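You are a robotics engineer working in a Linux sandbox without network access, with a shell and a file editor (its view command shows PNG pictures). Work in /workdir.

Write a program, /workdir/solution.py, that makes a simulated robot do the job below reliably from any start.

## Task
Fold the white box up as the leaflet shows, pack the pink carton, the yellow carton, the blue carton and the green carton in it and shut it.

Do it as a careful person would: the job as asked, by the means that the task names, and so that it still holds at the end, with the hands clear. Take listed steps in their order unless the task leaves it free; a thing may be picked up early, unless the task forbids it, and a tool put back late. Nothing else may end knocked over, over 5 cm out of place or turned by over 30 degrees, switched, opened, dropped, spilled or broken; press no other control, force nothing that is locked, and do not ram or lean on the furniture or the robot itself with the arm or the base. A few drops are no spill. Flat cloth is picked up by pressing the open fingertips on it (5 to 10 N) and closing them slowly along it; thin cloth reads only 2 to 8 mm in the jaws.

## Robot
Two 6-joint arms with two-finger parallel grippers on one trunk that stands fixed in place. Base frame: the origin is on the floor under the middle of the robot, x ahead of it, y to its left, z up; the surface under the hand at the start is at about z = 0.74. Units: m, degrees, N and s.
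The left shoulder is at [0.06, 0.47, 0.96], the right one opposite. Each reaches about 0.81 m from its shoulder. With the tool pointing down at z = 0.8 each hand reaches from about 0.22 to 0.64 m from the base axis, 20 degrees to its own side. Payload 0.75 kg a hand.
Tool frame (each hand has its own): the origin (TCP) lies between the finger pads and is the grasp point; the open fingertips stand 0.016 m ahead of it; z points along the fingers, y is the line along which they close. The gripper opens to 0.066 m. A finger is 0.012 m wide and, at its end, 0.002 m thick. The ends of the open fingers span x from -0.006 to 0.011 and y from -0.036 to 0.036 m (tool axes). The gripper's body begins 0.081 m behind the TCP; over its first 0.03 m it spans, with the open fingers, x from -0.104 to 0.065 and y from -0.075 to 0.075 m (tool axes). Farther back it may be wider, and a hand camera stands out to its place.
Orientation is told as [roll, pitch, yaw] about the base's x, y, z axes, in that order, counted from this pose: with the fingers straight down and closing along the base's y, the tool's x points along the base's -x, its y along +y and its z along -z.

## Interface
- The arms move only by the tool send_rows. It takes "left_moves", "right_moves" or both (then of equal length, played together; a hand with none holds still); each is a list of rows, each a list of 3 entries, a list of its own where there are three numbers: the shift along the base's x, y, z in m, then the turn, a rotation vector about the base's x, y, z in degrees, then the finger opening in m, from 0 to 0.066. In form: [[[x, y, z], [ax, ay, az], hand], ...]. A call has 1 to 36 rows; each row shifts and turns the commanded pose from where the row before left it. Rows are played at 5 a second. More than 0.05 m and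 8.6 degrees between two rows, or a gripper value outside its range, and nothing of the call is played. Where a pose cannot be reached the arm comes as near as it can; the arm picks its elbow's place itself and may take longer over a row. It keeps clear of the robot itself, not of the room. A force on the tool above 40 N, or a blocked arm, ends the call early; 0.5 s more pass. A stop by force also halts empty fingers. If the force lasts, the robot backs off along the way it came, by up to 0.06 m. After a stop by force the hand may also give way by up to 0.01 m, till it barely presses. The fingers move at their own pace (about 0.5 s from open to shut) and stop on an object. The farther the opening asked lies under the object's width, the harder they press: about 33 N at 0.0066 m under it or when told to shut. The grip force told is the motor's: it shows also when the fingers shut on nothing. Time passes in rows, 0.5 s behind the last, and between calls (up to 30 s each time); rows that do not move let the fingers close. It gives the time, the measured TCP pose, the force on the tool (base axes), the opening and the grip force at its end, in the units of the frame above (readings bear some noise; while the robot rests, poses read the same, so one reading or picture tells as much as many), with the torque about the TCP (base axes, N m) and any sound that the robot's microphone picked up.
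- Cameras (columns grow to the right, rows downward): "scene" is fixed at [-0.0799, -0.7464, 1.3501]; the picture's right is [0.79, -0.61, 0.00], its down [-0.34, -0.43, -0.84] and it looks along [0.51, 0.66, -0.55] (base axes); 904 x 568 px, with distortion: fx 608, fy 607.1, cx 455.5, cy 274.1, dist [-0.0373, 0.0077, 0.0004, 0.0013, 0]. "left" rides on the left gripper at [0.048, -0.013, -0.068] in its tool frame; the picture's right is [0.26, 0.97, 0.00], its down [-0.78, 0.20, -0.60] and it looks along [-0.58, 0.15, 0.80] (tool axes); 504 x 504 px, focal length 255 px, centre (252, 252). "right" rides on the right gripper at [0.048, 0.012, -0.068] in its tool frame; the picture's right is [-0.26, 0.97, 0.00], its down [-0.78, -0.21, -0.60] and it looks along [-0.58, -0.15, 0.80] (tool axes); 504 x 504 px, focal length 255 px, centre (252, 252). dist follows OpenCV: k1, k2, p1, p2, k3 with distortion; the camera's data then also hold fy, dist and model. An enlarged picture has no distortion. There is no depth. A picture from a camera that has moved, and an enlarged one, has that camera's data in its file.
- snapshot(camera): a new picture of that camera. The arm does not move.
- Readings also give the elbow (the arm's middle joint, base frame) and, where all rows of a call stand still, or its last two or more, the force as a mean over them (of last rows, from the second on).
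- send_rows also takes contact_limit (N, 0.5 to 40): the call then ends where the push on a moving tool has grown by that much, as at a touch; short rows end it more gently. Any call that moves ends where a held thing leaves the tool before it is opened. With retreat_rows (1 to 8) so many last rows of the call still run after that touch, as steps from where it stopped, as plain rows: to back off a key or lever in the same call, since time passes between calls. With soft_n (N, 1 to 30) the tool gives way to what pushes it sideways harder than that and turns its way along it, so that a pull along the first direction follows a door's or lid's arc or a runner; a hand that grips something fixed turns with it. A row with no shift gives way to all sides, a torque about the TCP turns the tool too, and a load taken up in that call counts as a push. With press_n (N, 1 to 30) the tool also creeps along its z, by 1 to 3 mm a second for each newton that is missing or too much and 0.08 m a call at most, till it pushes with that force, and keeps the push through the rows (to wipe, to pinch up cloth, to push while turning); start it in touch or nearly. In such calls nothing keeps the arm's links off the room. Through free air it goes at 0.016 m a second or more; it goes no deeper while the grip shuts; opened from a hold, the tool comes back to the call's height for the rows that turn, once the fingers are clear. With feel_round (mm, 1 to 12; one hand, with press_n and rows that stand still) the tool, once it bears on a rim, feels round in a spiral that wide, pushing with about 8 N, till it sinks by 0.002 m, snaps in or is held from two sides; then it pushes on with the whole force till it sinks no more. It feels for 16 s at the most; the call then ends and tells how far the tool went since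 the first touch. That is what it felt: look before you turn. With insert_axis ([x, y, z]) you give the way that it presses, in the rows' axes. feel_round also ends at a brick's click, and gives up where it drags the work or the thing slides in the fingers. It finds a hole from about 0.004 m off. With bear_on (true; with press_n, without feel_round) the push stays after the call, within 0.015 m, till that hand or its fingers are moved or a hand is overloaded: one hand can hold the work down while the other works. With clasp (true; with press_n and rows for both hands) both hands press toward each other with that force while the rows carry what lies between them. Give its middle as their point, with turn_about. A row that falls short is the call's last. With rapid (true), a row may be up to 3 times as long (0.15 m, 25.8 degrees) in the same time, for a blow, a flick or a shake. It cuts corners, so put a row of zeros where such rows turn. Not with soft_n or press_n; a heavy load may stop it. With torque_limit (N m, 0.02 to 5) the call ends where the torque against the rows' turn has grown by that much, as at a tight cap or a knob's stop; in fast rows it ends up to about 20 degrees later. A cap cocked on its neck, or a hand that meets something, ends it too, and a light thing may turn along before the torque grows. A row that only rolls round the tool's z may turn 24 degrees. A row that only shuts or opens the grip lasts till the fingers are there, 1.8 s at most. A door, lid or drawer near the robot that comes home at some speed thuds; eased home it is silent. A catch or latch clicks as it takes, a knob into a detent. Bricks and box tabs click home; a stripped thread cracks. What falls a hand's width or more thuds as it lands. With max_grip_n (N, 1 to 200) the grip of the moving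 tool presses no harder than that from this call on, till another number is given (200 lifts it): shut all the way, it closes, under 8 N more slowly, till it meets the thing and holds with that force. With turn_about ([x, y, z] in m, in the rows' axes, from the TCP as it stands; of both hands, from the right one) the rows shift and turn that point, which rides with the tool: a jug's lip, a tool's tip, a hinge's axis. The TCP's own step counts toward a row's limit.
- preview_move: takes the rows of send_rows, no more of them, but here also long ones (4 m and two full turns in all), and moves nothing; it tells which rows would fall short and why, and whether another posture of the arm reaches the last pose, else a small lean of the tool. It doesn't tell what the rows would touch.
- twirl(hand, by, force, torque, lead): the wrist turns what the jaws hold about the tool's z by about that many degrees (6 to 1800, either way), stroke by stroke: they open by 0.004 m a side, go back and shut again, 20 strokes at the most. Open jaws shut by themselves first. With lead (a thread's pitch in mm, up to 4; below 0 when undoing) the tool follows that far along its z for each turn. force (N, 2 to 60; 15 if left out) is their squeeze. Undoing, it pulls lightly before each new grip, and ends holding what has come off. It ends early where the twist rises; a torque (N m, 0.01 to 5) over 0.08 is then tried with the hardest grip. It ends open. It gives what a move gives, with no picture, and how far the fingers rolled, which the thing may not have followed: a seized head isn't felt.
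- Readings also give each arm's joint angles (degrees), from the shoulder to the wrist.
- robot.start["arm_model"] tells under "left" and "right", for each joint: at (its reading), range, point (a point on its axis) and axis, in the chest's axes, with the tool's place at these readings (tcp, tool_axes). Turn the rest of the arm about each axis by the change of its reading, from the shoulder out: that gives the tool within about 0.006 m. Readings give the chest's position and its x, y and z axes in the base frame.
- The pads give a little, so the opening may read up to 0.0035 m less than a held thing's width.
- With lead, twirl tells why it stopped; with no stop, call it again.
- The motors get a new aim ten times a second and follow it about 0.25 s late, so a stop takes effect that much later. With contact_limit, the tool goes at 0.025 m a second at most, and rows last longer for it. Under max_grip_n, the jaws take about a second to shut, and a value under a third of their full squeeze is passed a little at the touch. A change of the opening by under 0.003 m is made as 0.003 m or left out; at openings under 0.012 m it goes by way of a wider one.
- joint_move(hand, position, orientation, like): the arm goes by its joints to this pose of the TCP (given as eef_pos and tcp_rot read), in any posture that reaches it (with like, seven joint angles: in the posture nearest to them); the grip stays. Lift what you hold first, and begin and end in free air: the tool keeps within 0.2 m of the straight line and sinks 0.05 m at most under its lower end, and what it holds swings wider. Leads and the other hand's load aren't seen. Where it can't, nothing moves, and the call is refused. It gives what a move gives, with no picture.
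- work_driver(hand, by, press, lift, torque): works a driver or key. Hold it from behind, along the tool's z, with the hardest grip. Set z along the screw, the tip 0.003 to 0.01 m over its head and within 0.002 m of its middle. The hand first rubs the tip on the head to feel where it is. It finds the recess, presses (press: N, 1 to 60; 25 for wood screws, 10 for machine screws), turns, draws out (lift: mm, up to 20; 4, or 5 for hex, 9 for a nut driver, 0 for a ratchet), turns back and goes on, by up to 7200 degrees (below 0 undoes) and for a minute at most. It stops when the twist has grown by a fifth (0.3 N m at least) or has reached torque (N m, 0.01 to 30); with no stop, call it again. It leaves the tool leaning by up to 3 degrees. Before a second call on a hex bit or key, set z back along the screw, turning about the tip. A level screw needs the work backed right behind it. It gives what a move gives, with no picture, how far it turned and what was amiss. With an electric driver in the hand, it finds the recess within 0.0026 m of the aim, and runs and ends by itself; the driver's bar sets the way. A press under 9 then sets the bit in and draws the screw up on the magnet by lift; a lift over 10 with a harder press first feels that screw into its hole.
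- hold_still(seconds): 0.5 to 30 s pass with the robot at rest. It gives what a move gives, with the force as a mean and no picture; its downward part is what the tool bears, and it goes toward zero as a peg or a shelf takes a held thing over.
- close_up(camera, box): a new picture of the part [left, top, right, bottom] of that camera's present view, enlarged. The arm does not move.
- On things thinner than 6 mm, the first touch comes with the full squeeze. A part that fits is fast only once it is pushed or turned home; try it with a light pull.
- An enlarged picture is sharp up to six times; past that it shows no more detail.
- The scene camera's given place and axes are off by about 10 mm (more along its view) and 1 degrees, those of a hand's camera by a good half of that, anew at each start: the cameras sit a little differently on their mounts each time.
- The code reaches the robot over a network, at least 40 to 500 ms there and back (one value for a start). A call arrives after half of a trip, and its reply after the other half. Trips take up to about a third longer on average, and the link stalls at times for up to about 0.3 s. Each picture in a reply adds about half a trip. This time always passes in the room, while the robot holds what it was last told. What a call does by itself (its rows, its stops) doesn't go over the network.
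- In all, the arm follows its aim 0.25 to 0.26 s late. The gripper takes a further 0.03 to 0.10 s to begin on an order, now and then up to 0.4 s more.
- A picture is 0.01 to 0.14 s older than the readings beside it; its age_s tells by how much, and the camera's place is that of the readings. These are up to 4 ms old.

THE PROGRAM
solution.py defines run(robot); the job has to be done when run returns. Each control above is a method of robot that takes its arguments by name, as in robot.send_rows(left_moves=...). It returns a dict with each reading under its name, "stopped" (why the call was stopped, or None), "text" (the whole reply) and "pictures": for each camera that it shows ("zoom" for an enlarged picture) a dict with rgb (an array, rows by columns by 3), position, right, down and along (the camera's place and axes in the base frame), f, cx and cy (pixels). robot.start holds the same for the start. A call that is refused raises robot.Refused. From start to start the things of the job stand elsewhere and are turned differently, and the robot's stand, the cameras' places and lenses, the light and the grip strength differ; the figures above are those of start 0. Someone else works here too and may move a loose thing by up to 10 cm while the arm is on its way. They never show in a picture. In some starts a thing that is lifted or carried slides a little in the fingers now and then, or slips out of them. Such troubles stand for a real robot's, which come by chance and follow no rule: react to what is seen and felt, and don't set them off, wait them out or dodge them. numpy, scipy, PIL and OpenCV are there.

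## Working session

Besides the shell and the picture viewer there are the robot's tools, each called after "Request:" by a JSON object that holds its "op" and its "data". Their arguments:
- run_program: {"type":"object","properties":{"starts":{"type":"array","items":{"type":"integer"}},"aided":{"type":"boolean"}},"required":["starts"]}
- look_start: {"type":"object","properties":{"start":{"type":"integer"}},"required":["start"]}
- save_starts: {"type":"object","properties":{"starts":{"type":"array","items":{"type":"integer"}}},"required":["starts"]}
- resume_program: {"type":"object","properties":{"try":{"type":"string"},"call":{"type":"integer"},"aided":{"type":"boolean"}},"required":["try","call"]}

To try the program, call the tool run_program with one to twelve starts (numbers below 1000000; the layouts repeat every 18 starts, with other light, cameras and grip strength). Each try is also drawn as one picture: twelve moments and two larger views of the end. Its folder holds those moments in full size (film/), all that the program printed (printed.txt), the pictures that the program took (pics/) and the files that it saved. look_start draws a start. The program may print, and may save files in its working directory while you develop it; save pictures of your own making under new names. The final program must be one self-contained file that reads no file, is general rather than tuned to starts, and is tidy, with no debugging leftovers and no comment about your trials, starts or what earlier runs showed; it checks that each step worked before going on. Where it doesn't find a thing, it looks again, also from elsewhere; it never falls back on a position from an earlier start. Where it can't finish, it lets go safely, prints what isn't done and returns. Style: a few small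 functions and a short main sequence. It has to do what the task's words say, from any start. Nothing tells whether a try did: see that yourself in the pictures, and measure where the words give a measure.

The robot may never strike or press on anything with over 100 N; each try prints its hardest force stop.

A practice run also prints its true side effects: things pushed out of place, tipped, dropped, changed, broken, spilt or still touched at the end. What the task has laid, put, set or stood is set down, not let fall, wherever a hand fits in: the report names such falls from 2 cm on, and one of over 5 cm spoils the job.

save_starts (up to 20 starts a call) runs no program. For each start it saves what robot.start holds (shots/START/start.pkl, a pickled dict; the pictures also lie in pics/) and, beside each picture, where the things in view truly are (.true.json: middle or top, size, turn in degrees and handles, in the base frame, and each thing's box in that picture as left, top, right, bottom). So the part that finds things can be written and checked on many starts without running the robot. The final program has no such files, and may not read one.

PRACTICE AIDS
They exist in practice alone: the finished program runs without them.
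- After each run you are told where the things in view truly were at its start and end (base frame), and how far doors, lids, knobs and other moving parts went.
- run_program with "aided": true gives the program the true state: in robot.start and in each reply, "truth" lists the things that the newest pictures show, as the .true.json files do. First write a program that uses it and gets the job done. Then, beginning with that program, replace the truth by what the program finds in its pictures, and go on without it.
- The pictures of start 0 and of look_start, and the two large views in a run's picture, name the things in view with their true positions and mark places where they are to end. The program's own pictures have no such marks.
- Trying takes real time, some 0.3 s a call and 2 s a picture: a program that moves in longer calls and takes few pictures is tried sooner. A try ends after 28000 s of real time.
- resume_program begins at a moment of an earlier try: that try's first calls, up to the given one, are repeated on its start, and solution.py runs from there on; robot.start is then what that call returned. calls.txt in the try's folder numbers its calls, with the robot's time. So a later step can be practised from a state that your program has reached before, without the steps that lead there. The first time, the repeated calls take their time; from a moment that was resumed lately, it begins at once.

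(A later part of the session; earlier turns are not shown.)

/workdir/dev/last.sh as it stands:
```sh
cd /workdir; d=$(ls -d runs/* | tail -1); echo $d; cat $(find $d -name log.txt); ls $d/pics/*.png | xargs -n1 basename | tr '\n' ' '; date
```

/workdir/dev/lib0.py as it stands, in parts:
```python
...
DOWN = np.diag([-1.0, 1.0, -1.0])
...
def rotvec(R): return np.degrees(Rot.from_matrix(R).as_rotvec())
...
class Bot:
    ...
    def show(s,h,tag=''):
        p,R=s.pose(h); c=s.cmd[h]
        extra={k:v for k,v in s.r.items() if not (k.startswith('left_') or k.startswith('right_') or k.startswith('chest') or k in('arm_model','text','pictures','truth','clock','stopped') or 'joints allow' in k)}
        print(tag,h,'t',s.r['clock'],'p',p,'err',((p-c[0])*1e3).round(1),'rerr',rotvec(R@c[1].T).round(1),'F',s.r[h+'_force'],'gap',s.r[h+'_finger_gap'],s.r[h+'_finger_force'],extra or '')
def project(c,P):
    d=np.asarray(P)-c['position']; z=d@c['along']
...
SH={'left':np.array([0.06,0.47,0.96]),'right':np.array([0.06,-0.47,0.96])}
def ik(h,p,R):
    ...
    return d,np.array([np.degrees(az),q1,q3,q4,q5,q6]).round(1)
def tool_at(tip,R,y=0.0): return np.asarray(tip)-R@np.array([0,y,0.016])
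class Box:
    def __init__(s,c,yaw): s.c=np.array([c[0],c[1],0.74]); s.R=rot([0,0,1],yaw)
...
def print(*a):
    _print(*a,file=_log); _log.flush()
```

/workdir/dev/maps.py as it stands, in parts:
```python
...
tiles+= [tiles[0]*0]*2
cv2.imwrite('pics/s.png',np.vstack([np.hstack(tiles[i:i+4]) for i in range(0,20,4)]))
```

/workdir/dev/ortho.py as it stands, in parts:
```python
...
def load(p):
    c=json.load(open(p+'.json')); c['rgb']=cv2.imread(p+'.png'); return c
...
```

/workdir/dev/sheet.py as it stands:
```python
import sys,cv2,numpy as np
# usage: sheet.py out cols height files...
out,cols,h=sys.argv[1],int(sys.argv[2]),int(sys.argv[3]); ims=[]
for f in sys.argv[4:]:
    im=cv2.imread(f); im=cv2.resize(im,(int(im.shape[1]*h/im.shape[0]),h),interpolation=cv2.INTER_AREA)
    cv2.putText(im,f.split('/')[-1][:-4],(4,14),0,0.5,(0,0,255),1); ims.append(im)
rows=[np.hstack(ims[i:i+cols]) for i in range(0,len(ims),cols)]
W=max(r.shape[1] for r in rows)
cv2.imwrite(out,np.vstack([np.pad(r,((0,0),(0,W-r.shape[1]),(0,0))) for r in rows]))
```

```bash
cd /workdir; find runs/008_start13 -name "*.pkl"; cat > dev/an1.py <<'EOF'
import pickle,sys,numpy as np,cv2
exec(open('dev/lib0.py').read().split('_log=')[0].replace('.round(1)\ndef tool_at','\ndef tool_at'))
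L=pickle.load(open(sys.argv[1],'rb'))
print([l['text'].split('\n')[-3:] for l in L if 'short' in l['text']][:3])
im=np.full((12*90,1500,3),255,np.uint8)
for k,h in enumerate(('left','right')):
    C=np.array([ik(h,l[h][0],l[h][1])[1] for l in L]); M=np.array([ik(h,l[h][2],l[h][3])[1] for l in L])
    E=M-C; dC=np.diff(C,axis=0,prepend=C[:1])
    for j in range(6):
        y0=(k*6+j)*90+45; cv2.line(im,(0,y0),(1500,y0),(200,200,200))
        for yy in (-25,25): cv2.line(im,(0,y0+yy),(1500,y0+yy),(235,235,235))
        for i in range(len(L)):
            cv2.circle(im,(i*8+60,int(y0-E[i,j]*25)),3,(0,0,255) if dC[i,j]>0 else (255,0,0),-1)
            if i%21==1: cv2.line(im,(i*8+56,y0-40),(i*8+56,y0+40),(0,200,0))
        cv2.putText(im,f'{h[0]}{j}',(2,y0),0,0.6,(0,0,0))
    print(h,C[1::21].round(0))
    print(np.array([l[h][2] for l in L[1::21]]))
cv2.imwrite('pics/s.png',im)
EOF
python3 dev/an1.py $(find runs/008_start13 -name "*.pkl")
```

```text
runs/008_start13/arm.pkl
[]
left [[-51.  23. 105.  -0.  29. -64.]
 [-37.  -0. 131.  -0.  37. -16.]
 [-61.  25.  97.  -0.  49. -75.]
 [-47.  10. 120.  -0.  36.  -8.]
 [-51.  23. 101.   0.  37. -54.]
 [-36.  -1. 138.  -0.  31. -64.]
 [-55.  31.  84.  -0.  64. -21.]
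 [-36.  20. 105.   0.  53. -59.]]
[[0.3678 0.09   0.8521]
 [0.3241 0.2706 0.8702]
 [0.2911 0.0665 0.8504]
 [0.3281 0.1837 0.856 ]
 [0.3632 0.0985 0.8576]
 [0.308  0.2932 0.851 ]
 [0.3368 0.0773 0.8657]
 [0.3887 0.2302 0.8477]]
right [[ 15.  -5. 138.   0.  33. -23.]
 [ 39.  -7. 138.  -0.  30.  13.]
 [  5.   8. 120.   0.  52. -14.]
 [ 30.   9. 115.   0.  41.  63.]
 [ 18.  -3. 142.  -0.  34.  58.]
 [ 41.  27.  94.   0.  58.  15.]
 [  5.   3. 132.  -0.  33. -28.]
 [ 35.   1. 137.   0.  33.  -0.]]
[[ 0.352  -0.3922  0.8689]
 [ 0.302  -0.2735  0.8785]
 [ 0.3932 -0.4365  0.8671]
 [ 0.4086 -0.2675  0.8825]
 [ 0.3161 -0.3863  0.8453]
 [ 0.3988 -0.1817  0.8504]
 [ 0.3835 -0.4417  0.8484]
 [ 0.3    -0.3015  0.8454]]
```

View /workdir/pics/s.png

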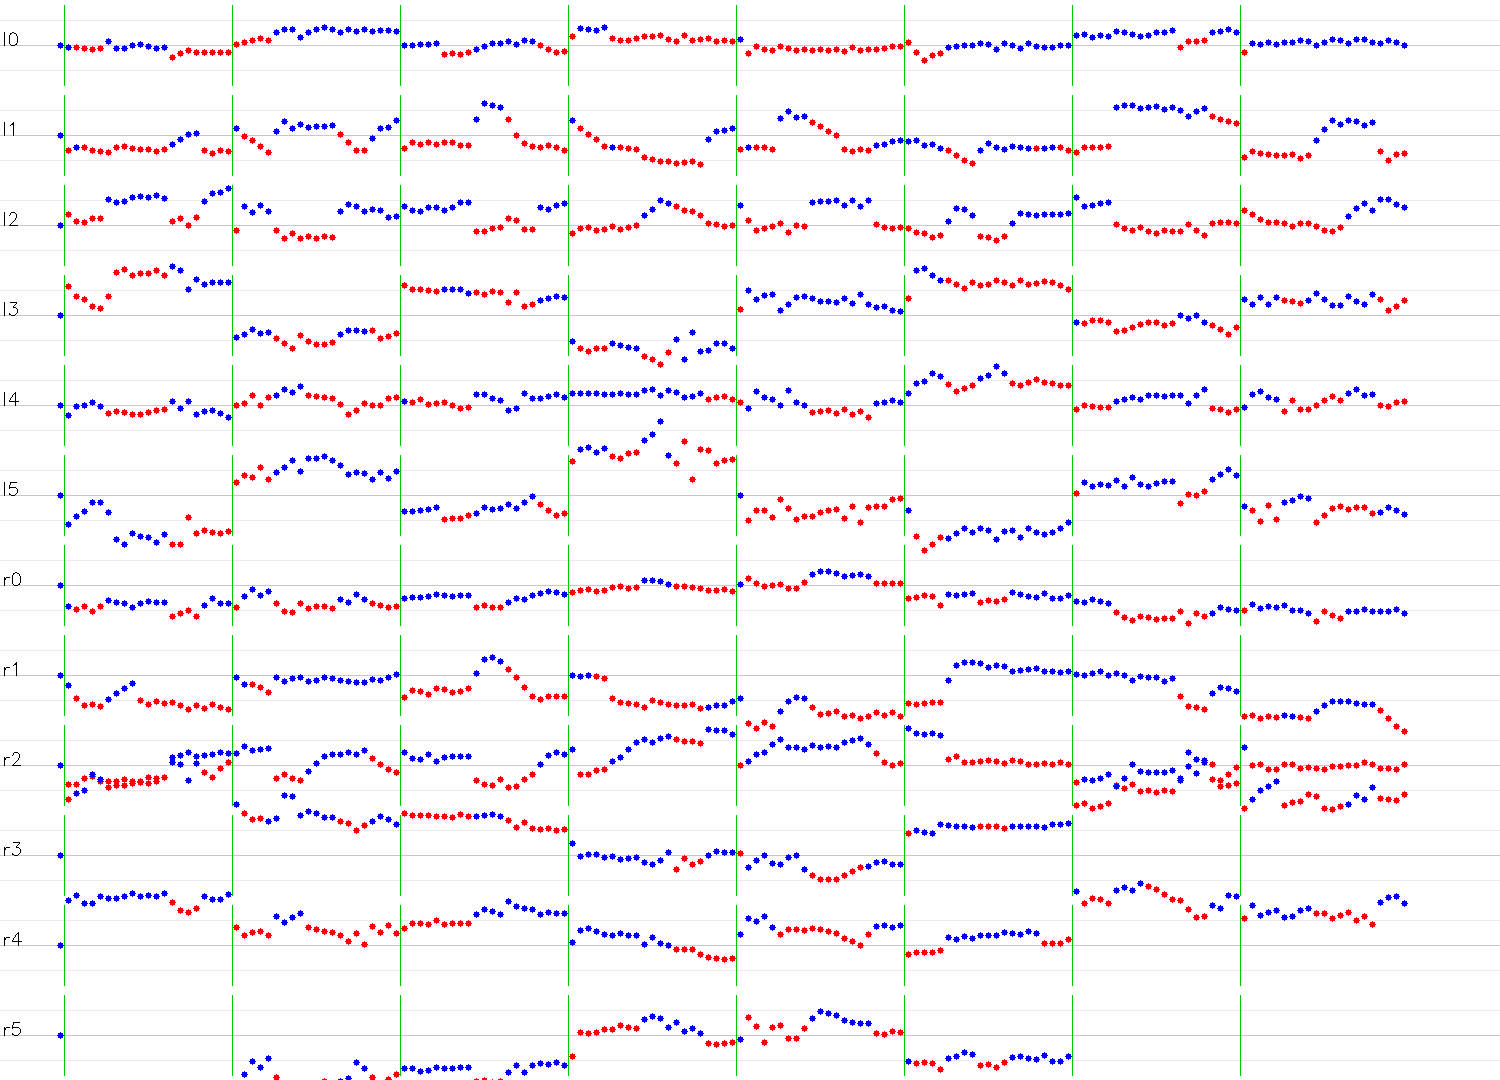

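```bash
cd /workdir; cat > dev/an1.py <<'EOF'
import pickle,sys,numpy as np,cv2
from scipy.optimize import least_squares
exec(open('dev/lib0.py').read().split('_log=')[0].replace('.round(1)\ndef tool_at','\ndef tool_at'))
L=pickle.load(open(sys.argv[1],'rb'))
im=np.full((12*90,1500,3),255,np.uint8)
def grav(h,q,p,R):
    a=np.radians(q[0]); e=np.array([np.cos(a),np.sin(a),0]); 
    xe=0.3059*np.sin(np.radians(q[1]+11.31)); xw=(p-0.2*R[:,2]-SH[h])@e; xt=(p-0.12*R[:,2]-0.01*R[:,0]-SH[h])@e
    return np.array([0,1.3*xe+0.6*xw+0.95*xt+0.3*xe,0.6*(xw-xe)+0.95*(xt-xe),0,0.95*(xt-xw),0])*9.8
for k,h in enumerate(('left','right')):
    M=np.array([ik(h,l[h][2],l[h][3])[1] for l in L]); G=np.array([grav(h,M[i],l[h][2],l[h][3]) for i,l in enumerate(L)])
    def model(x):
        dR=Rot.from_rotvec(np.radians(x[3:6])).as_matrix()
        C=np.array([ik(h,l[h][0]+x[:3]/1e3,l[h][1]@dR)[1] for l in L])
        s=G*np.array([0,x[6],x[7],0,x[8],0]); w=np.abs(x[9:15])+np.abs(G)*np.array([0,x[15],x[16],0,x[17],0])
        P=M.copy()
        for i in range(1,len(L)): P[i]=np.clip(M[i-1],C[i]+s[i]-w[i],C[i]+s[i]+w[i])
        return C,P
    def res(x):
        C,P=model(x); return np.r_[(P-M)[1:].ravel(),x[6:]*0.01]
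    r=least_squares(res,np.r_[np.zeros(9),np.full(6,0.2),0.05,0.05,0.05],loss='soft_l1',f_scale=0.1); x=r.x
    C,P=model(x); print(h,'p0',x[:3],'r0',x[3:6],'sag',x[6:9],'w',x[9:15],x[15:],'rms',np.sqrt(((P-M)**2).mean(0)),'G',G.mean(0),G.max(0))
    print(' initial rot', rotvec(L[0][h][1]@Rot.from_rotvec(np.radians(x[3:6])).as_matrix()@DOWN.T))
    E=M-C; dC=np.diff(C,axis=0,prepend=C[:1])
    for j in range(6):
        y0=(k*6+j)*90+45; cv2.line(im,(0,y0),(1500,y0),(200,200,200))
        for yy in (-25,25): cv2.line(im,(0,y0+yy),(1500,y0+yy),(235,235,235))
        for i in range(len(L)):
            cv2.circle(im,(i*8+60,int(y0-E[i,j]*25)),3,(0,0,255) if dC[i,j]>0 else (255,0,0),-1)
            cv2.circle(im,(i*8+60,int(y0-(P-C)[i,j]*25)),1,(0,150,0),-1)
        cv2.putText(im,f'{h[0]}{j}',(2,y0),0,0.6,(0,0,0))
cv2.imwrite('pics/s.png',im)
EOF
python3 dev/an1.py runs/008_start13/arm.pkl
```

```text
left p0 [ 2.5904 -1.4928  8.7278] r0 [ 0.6897 -0.8237 -0.0751] sag [ 0.1162  0.1758 -0.8893] w [0.2021 0.4195 0.3786 0.2423 0.1734 0.2718] [ 0.0353  0.0254 -0.0108] rms [0.1033 0.0928 0.1593 0.2317 0.2022 0.2901] G [0.     8.0307 3.7514 0.     0.2125 0.    ] [ 0.     10.9539  4.5443  0.      0.362   0.    ]
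 initial rot [-0.0894 -0.124  -0.0287]
right p0 [1.491  0.1146 8.285 ] r0 [-0.9594 -0.727  -0.0603] sag [0.103  0.1214 0.1299] w [0.1698 0.4434 0.0608 0.2721 0.2392 0.2653] [0.0199 0.1174 0.105 ] rms [0.1497 0.1479 0.1316 0.2579 0.1896 0.4006] G [0.     5.9097 3.526  0.     0.1825 0.    ] [0.     9.842  4.5721 0.     0.3245 0.    ]
 initial rot [ 0.2603 -0.2259  0.3636]
```

View /workdir/pics/s.png

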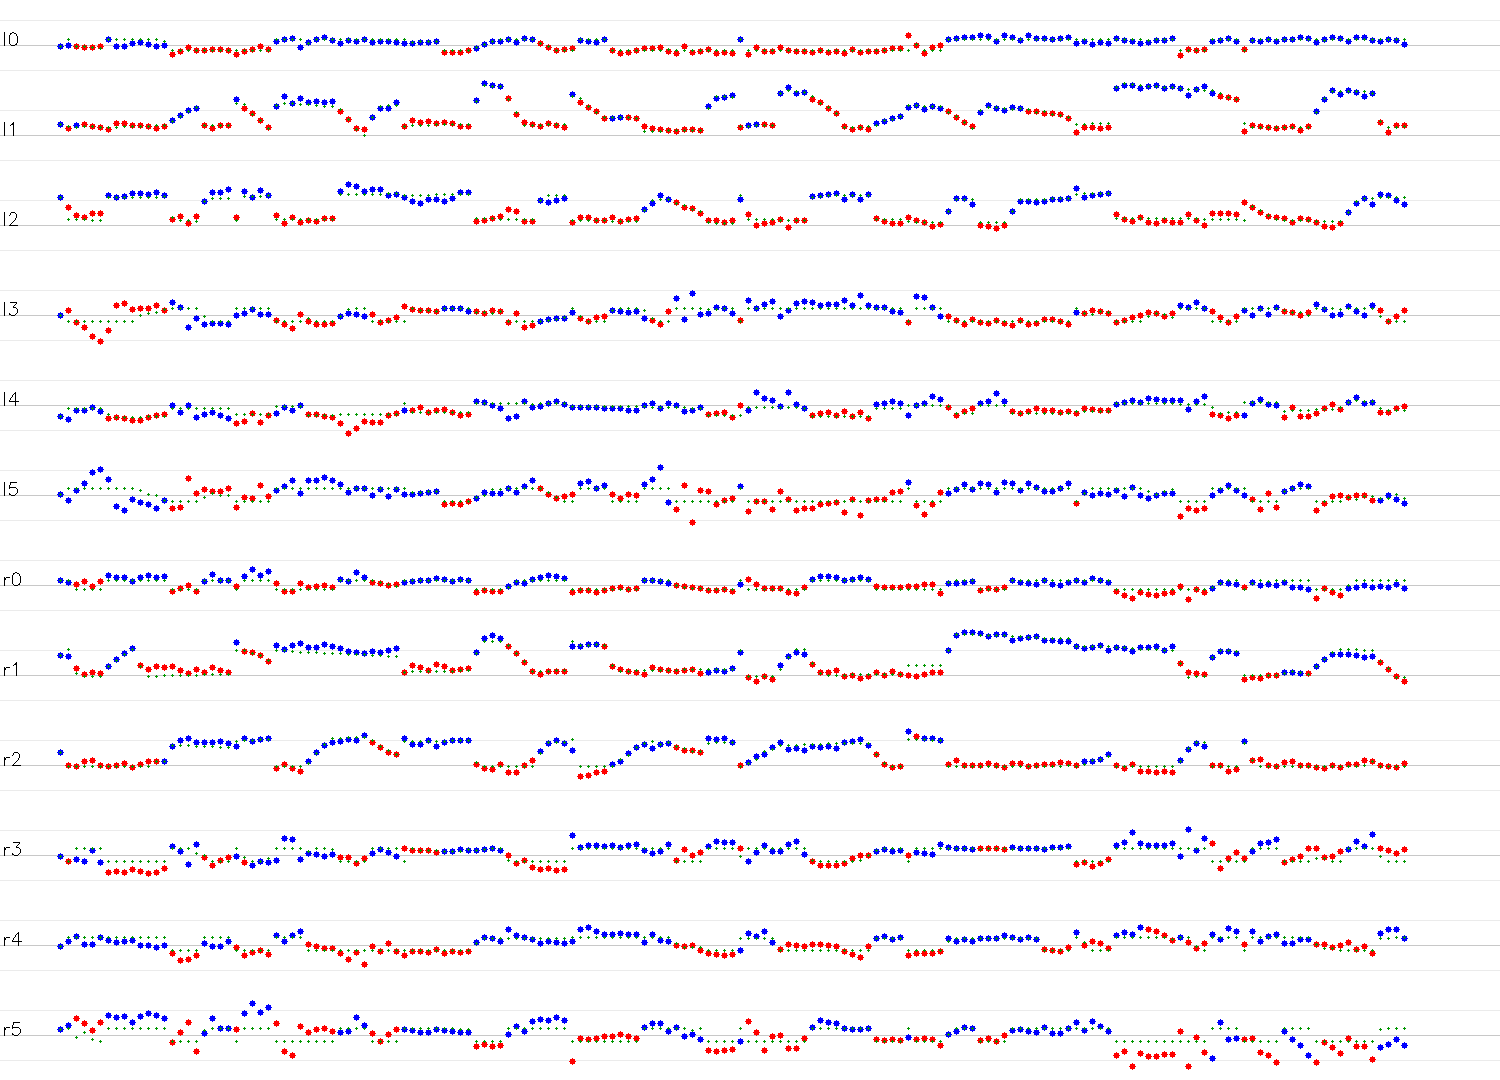

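```bash
cd /workdir
cat > dev/lib.py <<'EOF'
import numpy as np, json, pickle
from scipy.spatial.transform import Rotation as Rot
np.set_printoptions(precision=1, suppress=True, linewidth=160)
# All lengths in mm, angles in degrees.
DOWN = np.diag([-1.0, 1.0, -1.0])
X, Y, Z = np.eye(3)
TABLE = 740.0
def unit(v):
    v=np.asarray(v,float); return v/np.linalg.norm(v)
def rot(axis,deg): return Rot.from_rotvec(unit(axis)*np.radians(deg)).as_matrix()
def rotvec(R): return np.degrees(Rot.from_matrix(R).as_rotvec())
def sin(a): return np.sin(np.radians(a))
def cos(a): return np.cos(np.radians(a))
def atan2(a,b): return np.degrees(np.arctan2(a,b))
def wrap(a): return (a+180)%360-180
def frame(z,y):
    z=unit(z); y=unit(np.asarray(y,float)-z*np.dot(y,z)); return np.column_stack([np.cross(y,z),y,z])
SHOULDER={'left':np.array([60,470,960.]),'right':np.array([60,-470,960.])}
UPPER,FORE,HAND,CRANK=305.9,300.,200.,11.31
TOOL=np.array([[0,0,1.],[0,1,0],[-1,0,0]])
def forearm(q): return rot(Z,q[0])@rot(Y,q[1]+q[2]-90)
def fk(h,q):
    F=forearm(q); R=F@rot(X,q[3])@rot(Y,q[4])@rot(X,q[5])@TOOL
    return SHOULDER[h]+rot(Z,q[0])@rot(Y,q[1]+CRANK)@Z*UPPER+F[:,0]*FORE+R[:,2]*HAND,R
def ik(h,p,R,near):
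    w=p-HAND*R[:,2]-SHOULDER[h]; d=np.linalg.norm(w); el=atan2(w[2],np.hypot(w[0],w[1]))
    a1=np.degrees(np.arccos(np.clip((UPPER**2+d*d-FORE**2)/(2*UPPER*d),-1,1))); a2=np.degrees(np.arccos(np.clip((FORE**2+d*d-UPPER**2)/(2*FORE*d),-1,1)))
    q=np.array([atan2(w[1],w[0]),90-el-a1-CRANK,a1+a2+CRANK,0,0,0]); W=forearm(q).T@R@TOOL.T
    q[3:]=atan2(W[1,0],-W[2,0]),np.degrees(np.arccos(np.clip(W[0,0],-1,1))),atan2(W[0,1],W[0,2])
    alt=q.copy(); alt[3:]=q[3]+180,-q[4],q[5]+180
    return min((near+wrap(c-near) for c in (q,alt)),key=lambda c:np.abs(c-near).sum())
def play(q):
    xe=UPPER*sin(q[1]+CRANK)/1e3; xw=FORE*sin(q[1]+q[2])/1e3
    xt=(rot(Y,q[1]+q[2]-90)@rot(X,q[3])@rot(Y,q[4]))[0,0]*0.08
    g2=9.8*(1.55*xw+0.95*xt); g1=g2+9.8*3.15*xe
    return np.array([0,0.11*g1,0.15*g2,0,0,0]),np.array([0.19,0.43+0.028*abs(g1),0.47,0.2,0.18,0.2])
class Arm:
    def __init__(s,h,r):
        s.h=h; s.bias=np.zeros(6); s.read(r); s.gap=min(66,round(s.opening))
        s.side=np.zeros(6); s.want=s.q.copy(); s.aim=fk(h,s.q-play(s.q)[0])
    def read(s,r):
        h=s.h; s.p=np.array(r[h+'_eef_pos'])*1e3; s.R=Rot.from_euler('xyz',r[h+'_tcp_rot'],degrees=True).as_matrix()@DOWN
        m=-1 if h=='left' else 1
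        s.q=ik(h,s.p,s.R,np.delete(r[h+'_joint angles'],2)*[m,1,1,m,1,m])
        s.force=np.array(r.get(h+'_mean force',r[h+'_force'])); s.opening=r[h+'_finger_gap']*1e3; s.grip=r[h+'_finger_force']
    def goal(s): return fk(s.h,s.want)
    def dense(s,pts,step,turn):
        (p,R),g=s.goal(),s.gap; out=[]
        for p1,R1,g1 in pts:
            R1=R if R1 is None else R1; g1=g if g1 is None else g1; p1=p if p1 is None else np.asarray(p1,float)
            w=rotvec(R1@R.T); n=int(max(1,np.ceil(np.linalg.norm(p1-p)/step-1e-6),np.ceil(np.linalg.norm(w)/turn-1e-6)))
            out+=[(p+(p1-p)*i/n,Rot.from_rotvec(np.radians(w)*i/n).as_matrix()@R,g1) for i in range(1,n+1)]
            p,R,g=p1,R1,g1
        return out
    def row(s,p,R,g):
        q=ik(s.h,p,R,s.want); sag,band=play(q)
        s.side=np.clip(s.side+(q-s.want)/0.05,-1,1); s.want=q; s.gap=g
        p,R=fk(s.h,q-sag+s.side*band-s.bias); row=[((p-s.aim[0])/1e3).tolist(),rotvec(R@s.aim[1].T).tolist(),g/1e3]
        s.aim=p,R
        return row
class Bot:
    def __init__(s,robot):
        s.robot=robot; s.r=robot.start
        if 'left_eef_pos' not in s.r: s.r=robot.hold_still(seconds=0.5)
        s.arms={h:Arm(h,s.r) for h in ('left','right')}; s.L,s.Rt=s.arms['left'],s.arms['right']
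    def go(s,left=None,right=None,step=28,turn=5.5,free=False,**kw):
        M={h:s.arms[h].dense(p,step,turn) for h,p in (('left',left),('right',right)) if p}
        n=max(len(m) for m in M.values())
        for m in M.values(): m+=[m[-1]]*(n-len(m))
        for i in range(0,n,36):
            s.r=s.robot.send_rows(**{h+'_moves':[s.arms[h].row(*w) for w in m[i:i+36]] for h,m in M.items()},**kw)
            for a in s.arms.values(): a.read(s.r)
            if s.r['stopped'] or 'out of reach' in s.r['text']:
                print('STOPPED',s.r['stopped'],[v for k,v in s.r.items() if 'out of reach' in k])
                for h in M:
                    a=s.arms[h]; a.aim=(a.p,a.R); a.want=a.q.copy(); a.side[:]=0
                return False
        if free:
            for h in M:
                a=s.arms[h]; a.bias+=0.7*(a.q-a.want)
        return True
    def show(s,h,tag=''):
        a=s.arms[h]; p,R=a.goal()
        print(tag,h[0],'t',s.r['clock'],'p',a.p,'err',a.p-p,'rerr',rotvec(a.R@R.T),'F',a.force,'gap',round(a.opening,1),a.grip,[v for k,v in s.r.items() if 'sound' in k or 'heard' in k] or '')
def project(c,P):
    d=np.asarray(P)/1e3-c['position']; z=d@c['along']
    return np.stack([c['cx']+c['f']*(d@c['right'])/z,c['cy']+c.get('fy',c['f'])*(d@c['down'])/z],-1)
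def zoom_at(robot,cam,P,half):
    u,v=project(cam,P); h=cam['f']*half/((np.asarray(P)-cam['position']*1e3)@cam['along'])
    return robot.close_up(camera='scene',box=[int(max(0,u-h*1.58)),int(max(0,v-h)),int(min(904,u+h*1.58)),int(min(568,v+h))])
def tool_at(tip,R,y=0.0): return np.asarray(tip)-R@np.array([0,y,16])
class Box:
    def __init__(s,c,yaw): s.c=np.array([c[0]*1e3,c[1]*1e3,TABLE]); s.R=rot(Z,yaw)
    def P(s,x,y,z=0): return s.c+s.R@np.array([x,y,z])
    def D(s,x,y,z=0): return s.R@np.array([x,y,z],float)
def truth(r):
    return {t['name'].replace('white box ',''):t for t in r.get('truth',[])}
def angles(r,tag='',all=False):
    T=truth(r); b=T.get('white box')
    print(tag,'   box',b and (b['centre'],b['yaw'],b['tilt']),' '.join(''.join(w[0] for w in k.split())+'=%d'%t['now'] for k,t in sorted(T.items()) if 'now' in t and (all or abs(t['now'])>0.5)))
_log=open('log.txt','w')
_print=print
def print(*a):
    _print(*a,file=_log); _log.flush()
EOF
cat > dev/e5.py <<'EOF'
def run(robot):
    b=Bot(robot); cam=robot.start['pictures']['scene']
    t=truth(robot.start)['white box']; B=Box(t['centre'],t['yaw'])
    RH=frame(-Z,B.D(0,-1))
    a=50; RL=frame(B.D(0,sin(a),-cos(a)),B.D(0,0,-1))
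    b.go(right=[(tool_at(B.P(0,30,60),RH),RH,66)],left=[(tool_at(B.P(0,-202,100),RL,33),RL,66)],free=True)
    b.show('right'); b.show('left')
    for zz in (20,10,5,3,1):
        b.go(right=[(tool_at(B.P(0,30,zz),RH),RH,66)],left=[(tool_at(B.P(0,-202,zz),RL,33),RL,66)],free=zz>6)
        b.show('right',zz); b.show('left',zz)
    b.go(right=[(tool_at(B.P(0,30,-1),RH),RH,66)]); b.show('right')
    angles(robot.snapshot(camera='left'))
    for y in (-199,-196,-193,-190,-187,-184,-181,-178):
        b.go(left=[(tool_at(B.P(0,y,1),RL,33),RL,66)]); b.show('left',y); angles(b.r)
    angles(robot.snapshot(camera='left'))
    for z in (3,5,7,10,14):
        b.go(left=[(tool_at(B.P(0,-178+z/3,z),RL,33),RL,66)]); b.show('left',z); angles(b.r)
    angles(robot.snapshot(camera='left'))
    zoom_at(robot,cam,B.P(0,-160,20),70)
EOF
cat dev/lib.py dev/e5.py > solution.py; cd /tmp; python3 -c "
exec(open('/workdir/dev/lib.py').read()); print=_print
r=pickle.load(open('/workdir/shots/13/start.pkl','rb'))
for h in ('left','right'):
    a=Arm(h,r); print(a.q,a.goal()[0]-a.p,rotvec(a.goal()[1]@a.R.T),a.aim[0]-a.p,rotvec(a.aim[1]@DOWN))
"
```

```text
[-41.5  11.5  88.6  -0.   80.8 -41.4] [-0.  0.  0.] [ 0. -0. -0.] [ 1.8 -1.6  9.9] [-0.4 -0.5 -0.1]
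[51.2 12.1 84.7 -0.1 84.  50.9] [-0.  0.  0.] [ 0. -0.  0.] [ 1.2  1.5 10.2] [ 0.5 -0.5  0.3]
```

Request:
{"op": "run_program", "data": {"starts": [13], "aided": true}}

```text
start 13: the program ran to its end; ended at 20 s after 24 calls; force stops 0; side effects: toy box is still touched; toy box inner is still touched; picture: runs/009_start13/film.png
truly, at the start (base frame, m): white box middle [0.339, -0.235, 0.741], turned -179.0 degrees; pink carton middle [0.549, 0.082, 0.76], turned 29.0 degrees; white box inside top [0.339, -0.237, 0.743], turned -179.0 degrees; yellow carton middle [0.566, 0.164, 0.76], turned 19.0 degrees; blue carton middle [0.492, 0.205, 0.76], turned 22.0 degrees; green carton middle [0.509, 0.288, 0.76], turned 32.0 degrees; white box front wall middle [0.337, -0.127, 0.741], turned to -0.0 degrees (shut 90.0, open 0.0); white box wall top middle [0.337, -0.097, 0.741], turned to -0.0 degrees (shut 90.0, open 0.0); white box inner wall middle [0.337, -0.068, 0.741], turned to -0.0 degrees (shut 90.0, open 0.0); white box right front ear middle [0.214, -0.13, 0.741], turned to -0.0 degrees (shut 90.0, open 0.0); white box right side middle [0.216, -0.237, 0.741], turned to -0.0 degrees (shut 90.0, open 0.0); white box left front ear middle [0.46, -0.126, 0.741], turned to -0.0 degrees (shut 90.0, open 0.0); order board middle [0.533, 0.176, 0.744], turned 25.0 degrees; white box left side middle [0.462, -0.234, 0.741], turned to 0.0 degrees (shut 90.0, open 0.0); white box back wall middle [0.34, -0.344, 0.741], turned to -0.0 degrees (shut 90.0, open 0.0); white box right back ear middle [0.217, -0.345, 0.741], turned to 0.0 degrees (shut 90.0, open 0.0)
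truly, at the end (base frame, m): white box middle [0.341, -0.238, 0.741], turned 180.0 degrees; pink carton middle [0.549, 0.082, 0.76], turned 29.0 degrees; white box inside top [0.341, -0.239, 0.743], turned 180.0 degrees; yellow carton middle [0.566, 0.164, 0.76], turned 19.0 degrees; white box inner wall middle [0.341, -0.07, 0.743], turned to 0.3 degrees (shut 90.0, open 0.0); white box wall top middle [0.341, -0.1, 0.743], turned to 0.4 degrees (shut 90.0, open 0.0); white box back wall middle [0.341, -0.346, 0.741], turned to 0.0 degrees (shut 90.0, open 0.0); white box front wall middle [0.341, -0.129, 0.742], turned to 1.1 degrees (shut 90.0, open 0.0); white box right side middle [0.218, -0.238, 0.742], turned to 0.0 degrees (shut 90.0, open 0.0); white box left side middle [0.464, -0.238, 0.742], turned to 0.0 degrees (shut 90.0, open 0.0); white box left front ear middle [0.464, -0.13, 0.742], turned to 0.0 degrees (shut 90.0, open 0.0); white box right back ear middle [0.218, -0.345, 0.742], turned to 0.0 degrees (shut 90.0, open 0.0); white box left back ear middle [0.464, -0.345, 0.742], turned to 0.0 degrees (shut 90.0, open 0.0); white box right front ear middle [0.218, -0.13, 0.742], turned to 0.0 degrees (shut 90.0, open 0.0); white box lid middle [0.341, -0.449, 0.742], turned to -0.0 degrees (shut 90.0, open 0.0); white box right lid wing middle [0.229, -0.452, 0.742], turned to 0.0 degrees (shut 90.0, open 0.0)
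truly, parts that move: white box front wall turns from 90 (shut) to 0 (open) degrees: -0 at the start, -0 to 1.1 on the way, 1.1 at the end; white box wall top turns from 90 (shut) to 0 (open) degrees: -0 at the start, -0 to 0.4 on the way, 0.4 at the end; white box inner wall turns from 90 (shut) to 0 (open) degrees: -0 at the start, -0 to 0.3 on the way, 0.3 at the end; white box right front ear turns from 90 (shut) to 0 (open) degrees: -0 at the start, -0 to -0 on the way, 0 at the end; white box right side turns from 90 (shut) to 0 (open) degrees: -0 at the start, -0 to -0 on the way, 0 at the end; white box left front ear turns from 90 (shut) to 0 (open) degrees: -0 at the start, -0 to -0 on the way, 0 at the end; white box left side turns from 90 (shut) to 0 (open) degrees: 0 at the start, 0 to 0 on the way, 0 at the end; white box back wall turns from 90 (shut) to 0 (open) degrees: -0 at the start, -0 to -0 on the way, 0 at the end
```

```bash
/workdir/dev/last.sh
```

```text
runs/009_start13
 r t 2.6 p [ 339.8 -265.8  813.3] err [ 0.3 -0.8 -2.7] rerr [-0.4  0.4 -0.2] F [0.8 0.  0.9] gap 66.0 0.0 
 l t 2.6 p [333.5 -41.4 874.3] err [-2.1  0.6 -1.3] rerr [ 0.7  0.  -0.6] F [-1.8  2.9  1. ] gap 66.0 0.0 
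20 r t 3.8 p [ 339.8 -265.   774.7] err [ 0.3 -0.  -1.3] rerr [0.1 0.  0. ] F [1.5 0.  1.4] gap 66.0 0.1 
20 l t 3.8 p [336.1 -42.3 795.1] err [ 0.5 -0.3 -0.5] rerr [ 0.3 -0.1  0.2] F [-2.9  2.2  1.2] gap 66.0 0.1 
10 r t 4.7 p [ 338.9 -265.6  765.8] err [-0.6 -0.6 -0.2] rerr [-0.   0.2  0. ] F [0.6 0.  0.9] gap 66.0 0.1 
10 l t 4.7 p [335.4 -42.9 785. ] err [-0.2 -0.9 -0.6] rerr [-0.3 -0.   0.2] F [-1.7  1.8  1.9] gap 66.0 0.1 
5 r t 5.5 p [ 339.4 -266.1  760.8] err [-0.1 -1.1 -0.2] rerr [-0.1 -0.  -0.1] F [0.1 0.1 1.1] gap 66.0 0.1 
5 l t 5.5 p [334.5 -43.5 780.8] err [-1.1 -1.5  0.2] rerr [-0.2  0.1 -0.2] F [-1.4  1.8  0.7] gap 66.0 0.1 
3 r t 6.3 p [ 339.2 -266.1  759.7] err [-0.3 -1.1  0.7] rerr [-0.2  0.1 -0.1] F [ 0.4 -0.4  4.5] gap 66.0 0.0 
3 l t 6.3 p [334.5 -43.4 779.5] err [-1.1 -1.4  0.9] rerr [-0.2  0.1 -0.2] F [-1.5  1.9  1.6] gap 66.0 0.1 
1 r t 7.2 p [ 339.3 -266.   759.7] err [-0.2 -1.   2.7] rerr [-0.2 -0.  -0.1] F [-2.3 -1.8 12.6] gap 65.8 0.1 
1 l t 7.2 p [334.6 -43.5 778.1] err [-1.  -1.5  1.5] rerr [-0.2  0.1 -0.2] F [-1.2  1.5  1.1] gap 66.0 0.1 
 r t 8.0 p [ 339.4 -266.   759.6] err [-0.1 -1.   4.6] rerr [-0.2 -0.  -0.1] F [-3.8 -4.  18.8] gap 65.8 0.0 
    box ([0.339, -0.235, 0.741], -179.0, 0) 
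-199 l t 9.0 p [336.5 -45.3 776.9] err [ 0.8 -0.3  0.3] rerr [-0.   0.1 -0.2] F [-2.5  2.6  2.1] gap 66.0 0.1 
    box ([0.339, -0.235, 0.741], -179.0, 0) 
-196 l t 9.8 p [338.2 -47.5 776.4] err [ 2.5  0.5 -0.2] rerr [ 0.1  0.1 -0.1] F [-1.8  2.   1.1] gap 66.0 0.0 
    box ([0.339, -0.235, 0.741], -179.0, 0) 
-193 l t 10.7 p [337.4 -51.1 776.9] err [ 1.6 -0.1  0.3] rerr [ 0.1  0.1 -0.1] F [-2.3  1.3  1.8] gap 66.0 0.1 
    box ([0.339, -0.235, 0.741], -179.0, 0) 
-190 l t 11.5 p [338.2 -53.5 777.2] err [2.4 0.5 0.6] rerr [ 0.1  0.  -0.1] F [-2.   2.8  1. ] gap 66.0 0.1 
    box ([0.339, -0.235, 0.741], -179.0, 0) 
-187 l t 12.3 p [339.7 -54.7 775.9] err [ 3.8  2.3 -0.7] rerr [ 0.3  0.  -0. ] F [-1.9  4.4  1.2] gap 66.0 0.1 
    box ([0.339, -0.235, 0.741], -179.0, 0) 
-184 l t 13.2 p [343.2 -54.9 776.1] err [ 7.3  5.1 -0.5] rerr [ 0.4 -0.1  0.3] F [-3.4 10.6  5.5] gap 66.0 0.0 
    box ([0.339, -0.235, 0.741], -179.0, 0) 
-181 l t 14.0 p [345.7 -55.9 775.9] err [ 9.7  7.1 -0.7] rerr [ 0.5 -0.1  0.6] F [-4.8 12.6  6.1] gap 66.0 0.1 
    box ([0.34, -0.236, 0.741], -180.0, 0) 
-178 l t 14.9 p [347.6 -57.  775.7] err [11.6  9.  -0.9] rerr [ 0.6 -0.2  0.8] F [-3.  14.1  7.3] gap 66.0 0.1 
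    box ([0.341, -0.237, 0.741], -180.0, 0) 
    box ([0.341, -0.237, 0.741], -180.0, 0) 
3 l t 15.9 p [348.7 -57.3 775.8] err [12.6  9.7 -2.8] rerr [ 0.6 -0.1  0.9] F [-2.  11.3 -0.2] gap 66.0 0.6 
    box ([0.341, -0.238, 0.741], -180.0, 0) 
5 l t 16.8 p [349.1 -57.4 776. ] err [13.  10.2 -4.6] rerr [ 0.7 -0.3  0.8] F [ 0.1  7.8 -0.6] gap 66.0 0.4 
    box ([0.341, -0.238, 0.741], 180.0, 0) 
7 l t 17.6 p [349.1 -57.5 776.2] err [13.  10.8 -6.4] rerr [ 0.8 -0.1  1. ] F [-1.4  6.9 -1.2] gap 66.0 0.2 
    box ([0.341, -0.238, 0.741], 180.0, 0) 
10 l t 18.4 p [349.3 -57.5 776.4] err [13.2 11.8 -9.2] rerr [1.  0.  1.1] F [-0.7  7.6 -3.4] gap 66.0 0.1 
    box ([0.341, -0.238, 0.741], 180.0, 0) 
14 l t 19.3 p [349.8 -57.6 777.8] err [ 13.7  13.  -11.8] rerr [1.3 0.2 1.1] F [-1.3  8.5 -1.8] gap 66.0 0.3 
    box ([0.341, -0.238, 0.741], 180.0, 0) fw=1
    box ([0.341, -0.238, 0.741], 180.0, 0) fw=1
000_left.png 000_right.png 000_scene.png 009_left.png 019_left.png 026_left.png 027_zoom.png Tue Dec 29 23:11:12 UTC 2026
```

```bash
cd /workdir; python3 - <<'EOF'
s=open('dev/lib.py').read()
s=s.replace("""        s.arms={h:Arm(h,s.r) for h in ('left','right')}; s.L,s.Rt=s.arms['left'],s.arms['right']
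""","""        s.arms={h:Arm(h,s.r) for h in ('left','right')}; s.L,s.Rt=s.arms['left'],s.arms['right']
        if 'SAVED' in globals():
            for h in s.arms: s.arms[h].__dict__.update(SAVED[h])
""")
s=s.replace("""        if free:
            for h in M:
                a=s.arms[h]; a.bias+=0.7*(a.q-a.want)
        return True
""","""        if free:
            for h in M:
                a=s.arms[h]; a.bias+=0.7*(a.q-a.want)
        s.save()
        return True
    def save(s):
        with open('states.pkl','ab') as f: pickle.dump((s.r['clock'],{h:a.__dict__ for h,a in s.arms.items()}),f)
""").replace("""                return False
""","""                s.save(); return False
""")
open('dev/lib.py','w').write(s)
EOF
cat > dev/build.py <<'EOF'
"""build.py exp.py [run clock] : solution.py = lib + exp (+ saved arm state of that run at that clock)"""
import sys,pickle,glob,base64
src=open('/workdir/dev/lib.py').read()
if len(sys.argv)>2:
    d=glob.glob('/workdir/runs/%03d_*'%int(sys.argv[2]))[0]; t=float(sys.argv[3]); f=open(d+'/states.pkl','rb'); S=[]
    try:
        while True: S.append(pickle.load(f))
    except EOFError: pass
    c,st=min(S,key=lambda x:abs(x[0]-t))
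    src+='SAVED=pickle.loads(%r)\n'%pickle.dumps(st)
    calls=[l.split() for l in open(d+'/calls.txt')]
    print(d.split('/')[-1],'clock',c,'call',min(calls,key=lambda l:abs(float(l[1])-c)))
open('/workdir/solution.py','w').write(src+open(sys.argv[1]).read())
EOF
cat > dev/e5.py <<'EOF'
def run(robot):
    b=Bot(robot); cam=robot.start['pictures']['scene']
    t=truth(robot.start)['white box']; B=Box(t['centre'],t['yaw'])
    RH=frame(-Z,B.D(0,-1))
    a=50; RL=frame(B.D(0,sin(a),-cos(a)),B.D(0,0,-1))
    b.go(right=[(tool_at(B.P(0,30,60),RH),RH,66)],left=[(tool_at(B.P(0,-202,100),RL,33),RL,66)],free=True)
    for zz in (20,10,1):
        b.go(right=[(tool_at(B.P(0,30,zz),RH),RH,66)],left=[(tool_at(B.P(0,-202,zz),RL,33),RL,66)],free=zz>6)
    b.go(right=[(tool_at(B.P(0,30,-1),RH),RH,66)]); b.show('right')
    angles(robot.snapshot(camera='left'))
    for y in (-196,-190,-185):
        b.go(left=[(tool_at(B.P(0,y,1),RL,33),RL,66)]); b.show('left',y); angles(b.r)
    for th in (1,2,3,4,6,8,11,15,20,25,30):
        b.go(left=[(tool_at(B.P(0,-185+112*(1-cos(th))+th*0.15,1+112*sin(th)),RL,33),RL,66)]); b.show('left',th); angles(b.r)
        if th in (6,15): robot.snapshot(camera='left')
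    angles(robot.snapshot(camera='left'))
    zoom_at(robot,cam,B.P(0,-160,20),70)
    b.go(left=[(b.L.goal()[0]+B.D(0,-50,0),None,66)]); b.show('left'); angles(b.r)
    for i in range(3): angles(robot.hold_still(seconds=2))
EOF
python3 dev/build.py dev/e5.py
```

```text
(no output)
```

Request:
{"op": "run_program", "data": {"starts": [13], "aided": true}}

```text
start 13: the program ran to its end; ended at 28 s after 28 calls; force stops 0; side effects: toy box is still touched; picture: runs/010_start13/film.png
truly, at the start (base frame, m): white box middle [0.339, -0.235, 0.741], turned -179.0 degrees; pink carton middle [0.549, 0.082, 0.76], turned 29.0 degrees; white box inside top [0.339, -0.237, 0.743], turned -179.0 degrees; yellow carton middle [0.566, 0.164, 0.76], turned 19.0 degrees; blue carton middle [0.492, 0.205, 0.76], turned 22.0 degrees; green carton middle [0.509, 0.288, 0.76], turned 32.0 degrees; white box front wall middle [0.337, -0.127, 0.741], turned to -0.0 degrees (shut 90.0, open 0.0); white box wall top middle [0.337, -0.097, 0.741], turned to -0.0 degrees (shut 90.0, open 0.0); white box inner wall middle [0.337, -0.068, 0.741], turned to -0.0 degrees (shut 90.0, open 0.0); white box right front ear middle [0.214, -0.13, 0.741], turned to -0.0 degrees (shut 90.0, open 0.0); white box right side middle [0.216, -0.237, 0.741], turned to -0.0 degrees (shut 90.0, open 0.0); white box left front ear middle [0.46, -0.126, 0.741], turned to -0.0 degrees (shut 90.0, open 0.0); order board middle [0.533, 0.176, 0.744], turned 25.0 degrees; white box left side middle [0.462, -0.234, 0.741], turned to 0.0 degrees (shut 90.0, open 0.0); white box back wall middle [0.34, -0.344, 0.741], turned to -0.0 degrees (shut 90.0, open 0.0); white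 box right back ear middle [0.217, -0.345, 0.741], turned to 0.0 degrees (shut 90.0, open 0.0)
truly, at the end (base frame, m): white box middle [0.34, -0.235, 0.741], turned -179.0 degrees; pink carton middle [0.549, 0.082, 0.76], turned 29.0 degrees; white box inside top [0.34, -0.237, 0.743], turned -179.0 degrees; yellow carton middle [0.566, 0.164, 0.76], turned 19.0 degrees; blue carton middle [0.492, 0.205, 0.76], turned 22.0 degrees; white box back wall middle [0.342, -0.344, 0.741], turned to 0.0 degrees (shut 90.0, open 0.0); white box inner wall middle [0.338, -0.068, 0.741], turned to 0.0 degrees (shut 90.0, open 0.0); white box wall top middle [0.339, -0.097, 0.742], turned to -0.0 degrees (shut 90.0, open 0.0); white box right side middle [0.217, -0.237, 0.742], turned to 0.0 degrees (shut 90.0, open 0.0); white box left side middle [0.463, -0.234, 0.742], turned to 0.0 degrees (shut 90.0, open 0.0); white box front wall middle [0.339, -0.127, 0.742], turned to -0.0 degrees (shut 90.0, open 0.0); white box right back ear middle [0.219, -0.344, 0.742], turned to 0.0 degrees (shut 90.0, open 0.0); white box left back ear middle [0.465, -0.341, 0.742], turned to 0.0 degrees (shut 90.0, open 0.0); white box left front ear middle [0.462, -0.126, 0.742], turned to 0.0 degrees (shut 90.0, open 0.0); white box lid middle [0.343, -0.447, 0.741], turned to -0.0 degrees (shut 90.0, open 0.0); white box right lid wing middle [0.231, -0.451, 0.742], turned to 0.0 degrees (shut 90.0, open 0.0)
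truly, parts that move: white box front wall turns from 90 (shut) to 0 (open) degrees: -0 at the start, -0 to -0 on the way, -0 at the end; white box wall top turns from 90 (shut) to 0 (open) degrees: -0 at the start, -0 to -0 on the way, -0 at the end; white box inner wall turns from 90 (shut) to 0 (open) degrees: -0 at the start, -0 to -0 on the way, 0 at the end; white box right front ear turns from 90 (shut) to 0 (open) degrees: -0 at the start, -0 to -0 on the way, 0 at the end; white box right side turns from 90 (shut) to 0 (open) degrees: -0 at the start, -0 to -0 on the way, 0 at the end; white box left front ear turns from 90 (shut) to 0 (open) degrees: -0 at the start, -0 to -0 on the way, 0 at the end; white box left side turns from 90 (shut) to 0 (open) degrees: 0 at the start, 0 to 0 on the way, 0 at the end; white box back wall turns from 90 (shut) to 0 (open) degrees: -0 at the start, -0 to -0 on the way, 0 at the end
```

```bash
/workdir/dev/last.sh
```

```text
runs/010_start13
 r t 6.3 p [ 339.3 -265.6  759.5] err [-0.2 -0.6  4.5] rerr [-0.1  0.1 -0.3] F [-4.8 -3.5 20.2] gap 65.5 0.0 
    box ([0.339, -0.235, 0.741], -179.0, 0) 
-196 l t 7.5 p [335.8 -47.8 777.1] err [0.1 0.2 0.5] rerr [ 0.1  0.2 -0.1] F [-0.7  2.   1. ] gap 66.0 0.1 
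    box ([0.339, -0.235, 0.741], -179.0, 0) 
-190 l t 8.3 p [336.4 -54.1 777.6] err [ 0.6 -0.1  1. ] rerr [ 0.  -0.  -0.3] F [-1.6  2.1  0.7] gap 66.0 0.1 
    box ([0.339, -0.235, 0.741], -179.0, 0) 
-185 l t 9.1 p [337.5 -55.3 777.7] err [1.6 3.7 1.1] rerr [ 0.3  0.2 -0.1] F [-4.7 12.6  7.2] gap 66.0 0.1 
    box ([0.339, -0.236, 0.741], -179.0, 0) 
1 l t 10.0 p [338.4 -55.6 777.7] err [ 2.5  3.5 -0.8] rerr [0.4 0.3 0.2] F [-2.8  6.8  0.5] gap 66.0 0.0 
    box ([0.34, -0.236, 0.741], -179.0, 0) 
2 l t 10.8 p [338.5 -55.6 777.7] err [ 2.6  3.8 -2.8] rerr [0.5 0.2 0.2] F [-0.1  0.5 -1.4] gap 66.0 0.0 
    box ([0.34, -0.236, 0.741], -179.0, 0) 
3 l t 11.6 p [337.5 -56.1 778.2] err [ 1.6  3.5 -4.2] rerr [0.6 0.4 0.2] F [ 0.9  0.9 -2. ] gap 66.0 0.0 
    box ([0.34, -0.236, 0.741], -179.0, 0) 
4 l t 12.4 p [335.2 -57.9 779.5] err [-0.7  2.  -4.9] rerr [ 0.6  0.4 -0.1] F [ 0.5  0.4 -2.4] gap 66.0 0.1 
    box ([0.34, -0.236, 0.741], -179.0, 0) 
6 l t 13.3 p [336.7 -60.2 786.3] err [ 0.7  0.3 -2. ] rerr [ 0.4  0.1 -0.2] F [ 1.5 -0.4 -2. ] gap 66.0 0.1 
    box ([0.34, -0.236, 0.741], -179.0, 0) 
8 l t 14.4 p [337.  -61.4 791. ] err [ 1.  -0.1 -1.2] rerr [ 0.1  0.  -0.3] F [ 0.   0.4 -1.9] gap 66.0 0.1 
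    box ([0.34, -0.236, 0.741], -179.0, 0) 
11 l t 15.2 p [336.8 -62.2 796.6] err [ 0.8  0.5 -1.3] rerr [ 0.2  0.2 -0.2] F [-0.2 -1.1 -2.3] gap 66.0 0.0 
    box ([0.34, -0.236, 0.741], -179.0, 0) 
15 l t 16.1 p [336.1 -64.8 803. ] err [ 0.1  0.2 -2.6] rerr [ 0.3  0.3 -0.2] F [ 0.1  0.  -2.3] gap 66.0 0.0 
    box ([0.34, -0.236, 0.741], -179.0, 0) 
20 l t 17.1 p [335.6 -68.7 813.8] err [-0.5  0.  -1.1] rerr [ 0.3  0.3 -0.2] F [ 1.1 -0.7 -1.2] gap 66.0 0.1 
    box ([0.34, -0.236, 0.741], -179.0, 0) 
25 l t 17.9 p [335.7 -73.7 823. ] err [-0.5 -0.5 -0.9] rerr [ 0.2  0.1 -0.2] F [-0.8 -1.2 -1.2] gap 66.0 0.0 
    box ([0.34, -0.236, 0.741], -179.0, 0) 
30 l t 18.7 p [335.9 -78.  831.1] err [-0.4  0.5 -1.5] rerr [ 0.3  0.2 -0.2] F [ 0.5  1.  -3. ] gap 66.0 0.0 
    box ([0.34, -0.236, 0.741], -179.0, 0) 
    box ([0.34, -0.236, 0.741], -179.0, 0) 
 l t 20.1 p [337.5 -27.8 830.2] err [ 2.1  0.7 -2.4] rerr [ 0.1  0.  -0.1] F [ 2.  -2.8 -1.5] gap 66.0 0.1 
    box ([0.34, -0.236, 0.741], -179.0, 0) 
    box ([0.34, -0.236, 0.741], -179.0, 0) 
    box ([0.34, -0.235, 0.741], -179.0, 0) 
    box ([0.34, -0.235, 0.741], -179.0, 0) 
000_left.png 000_right.png 000_scene.png 007_left.png 017_left.png 022_left.png 026_left.png 027_zoom.png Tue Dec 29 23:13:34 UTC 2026
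```

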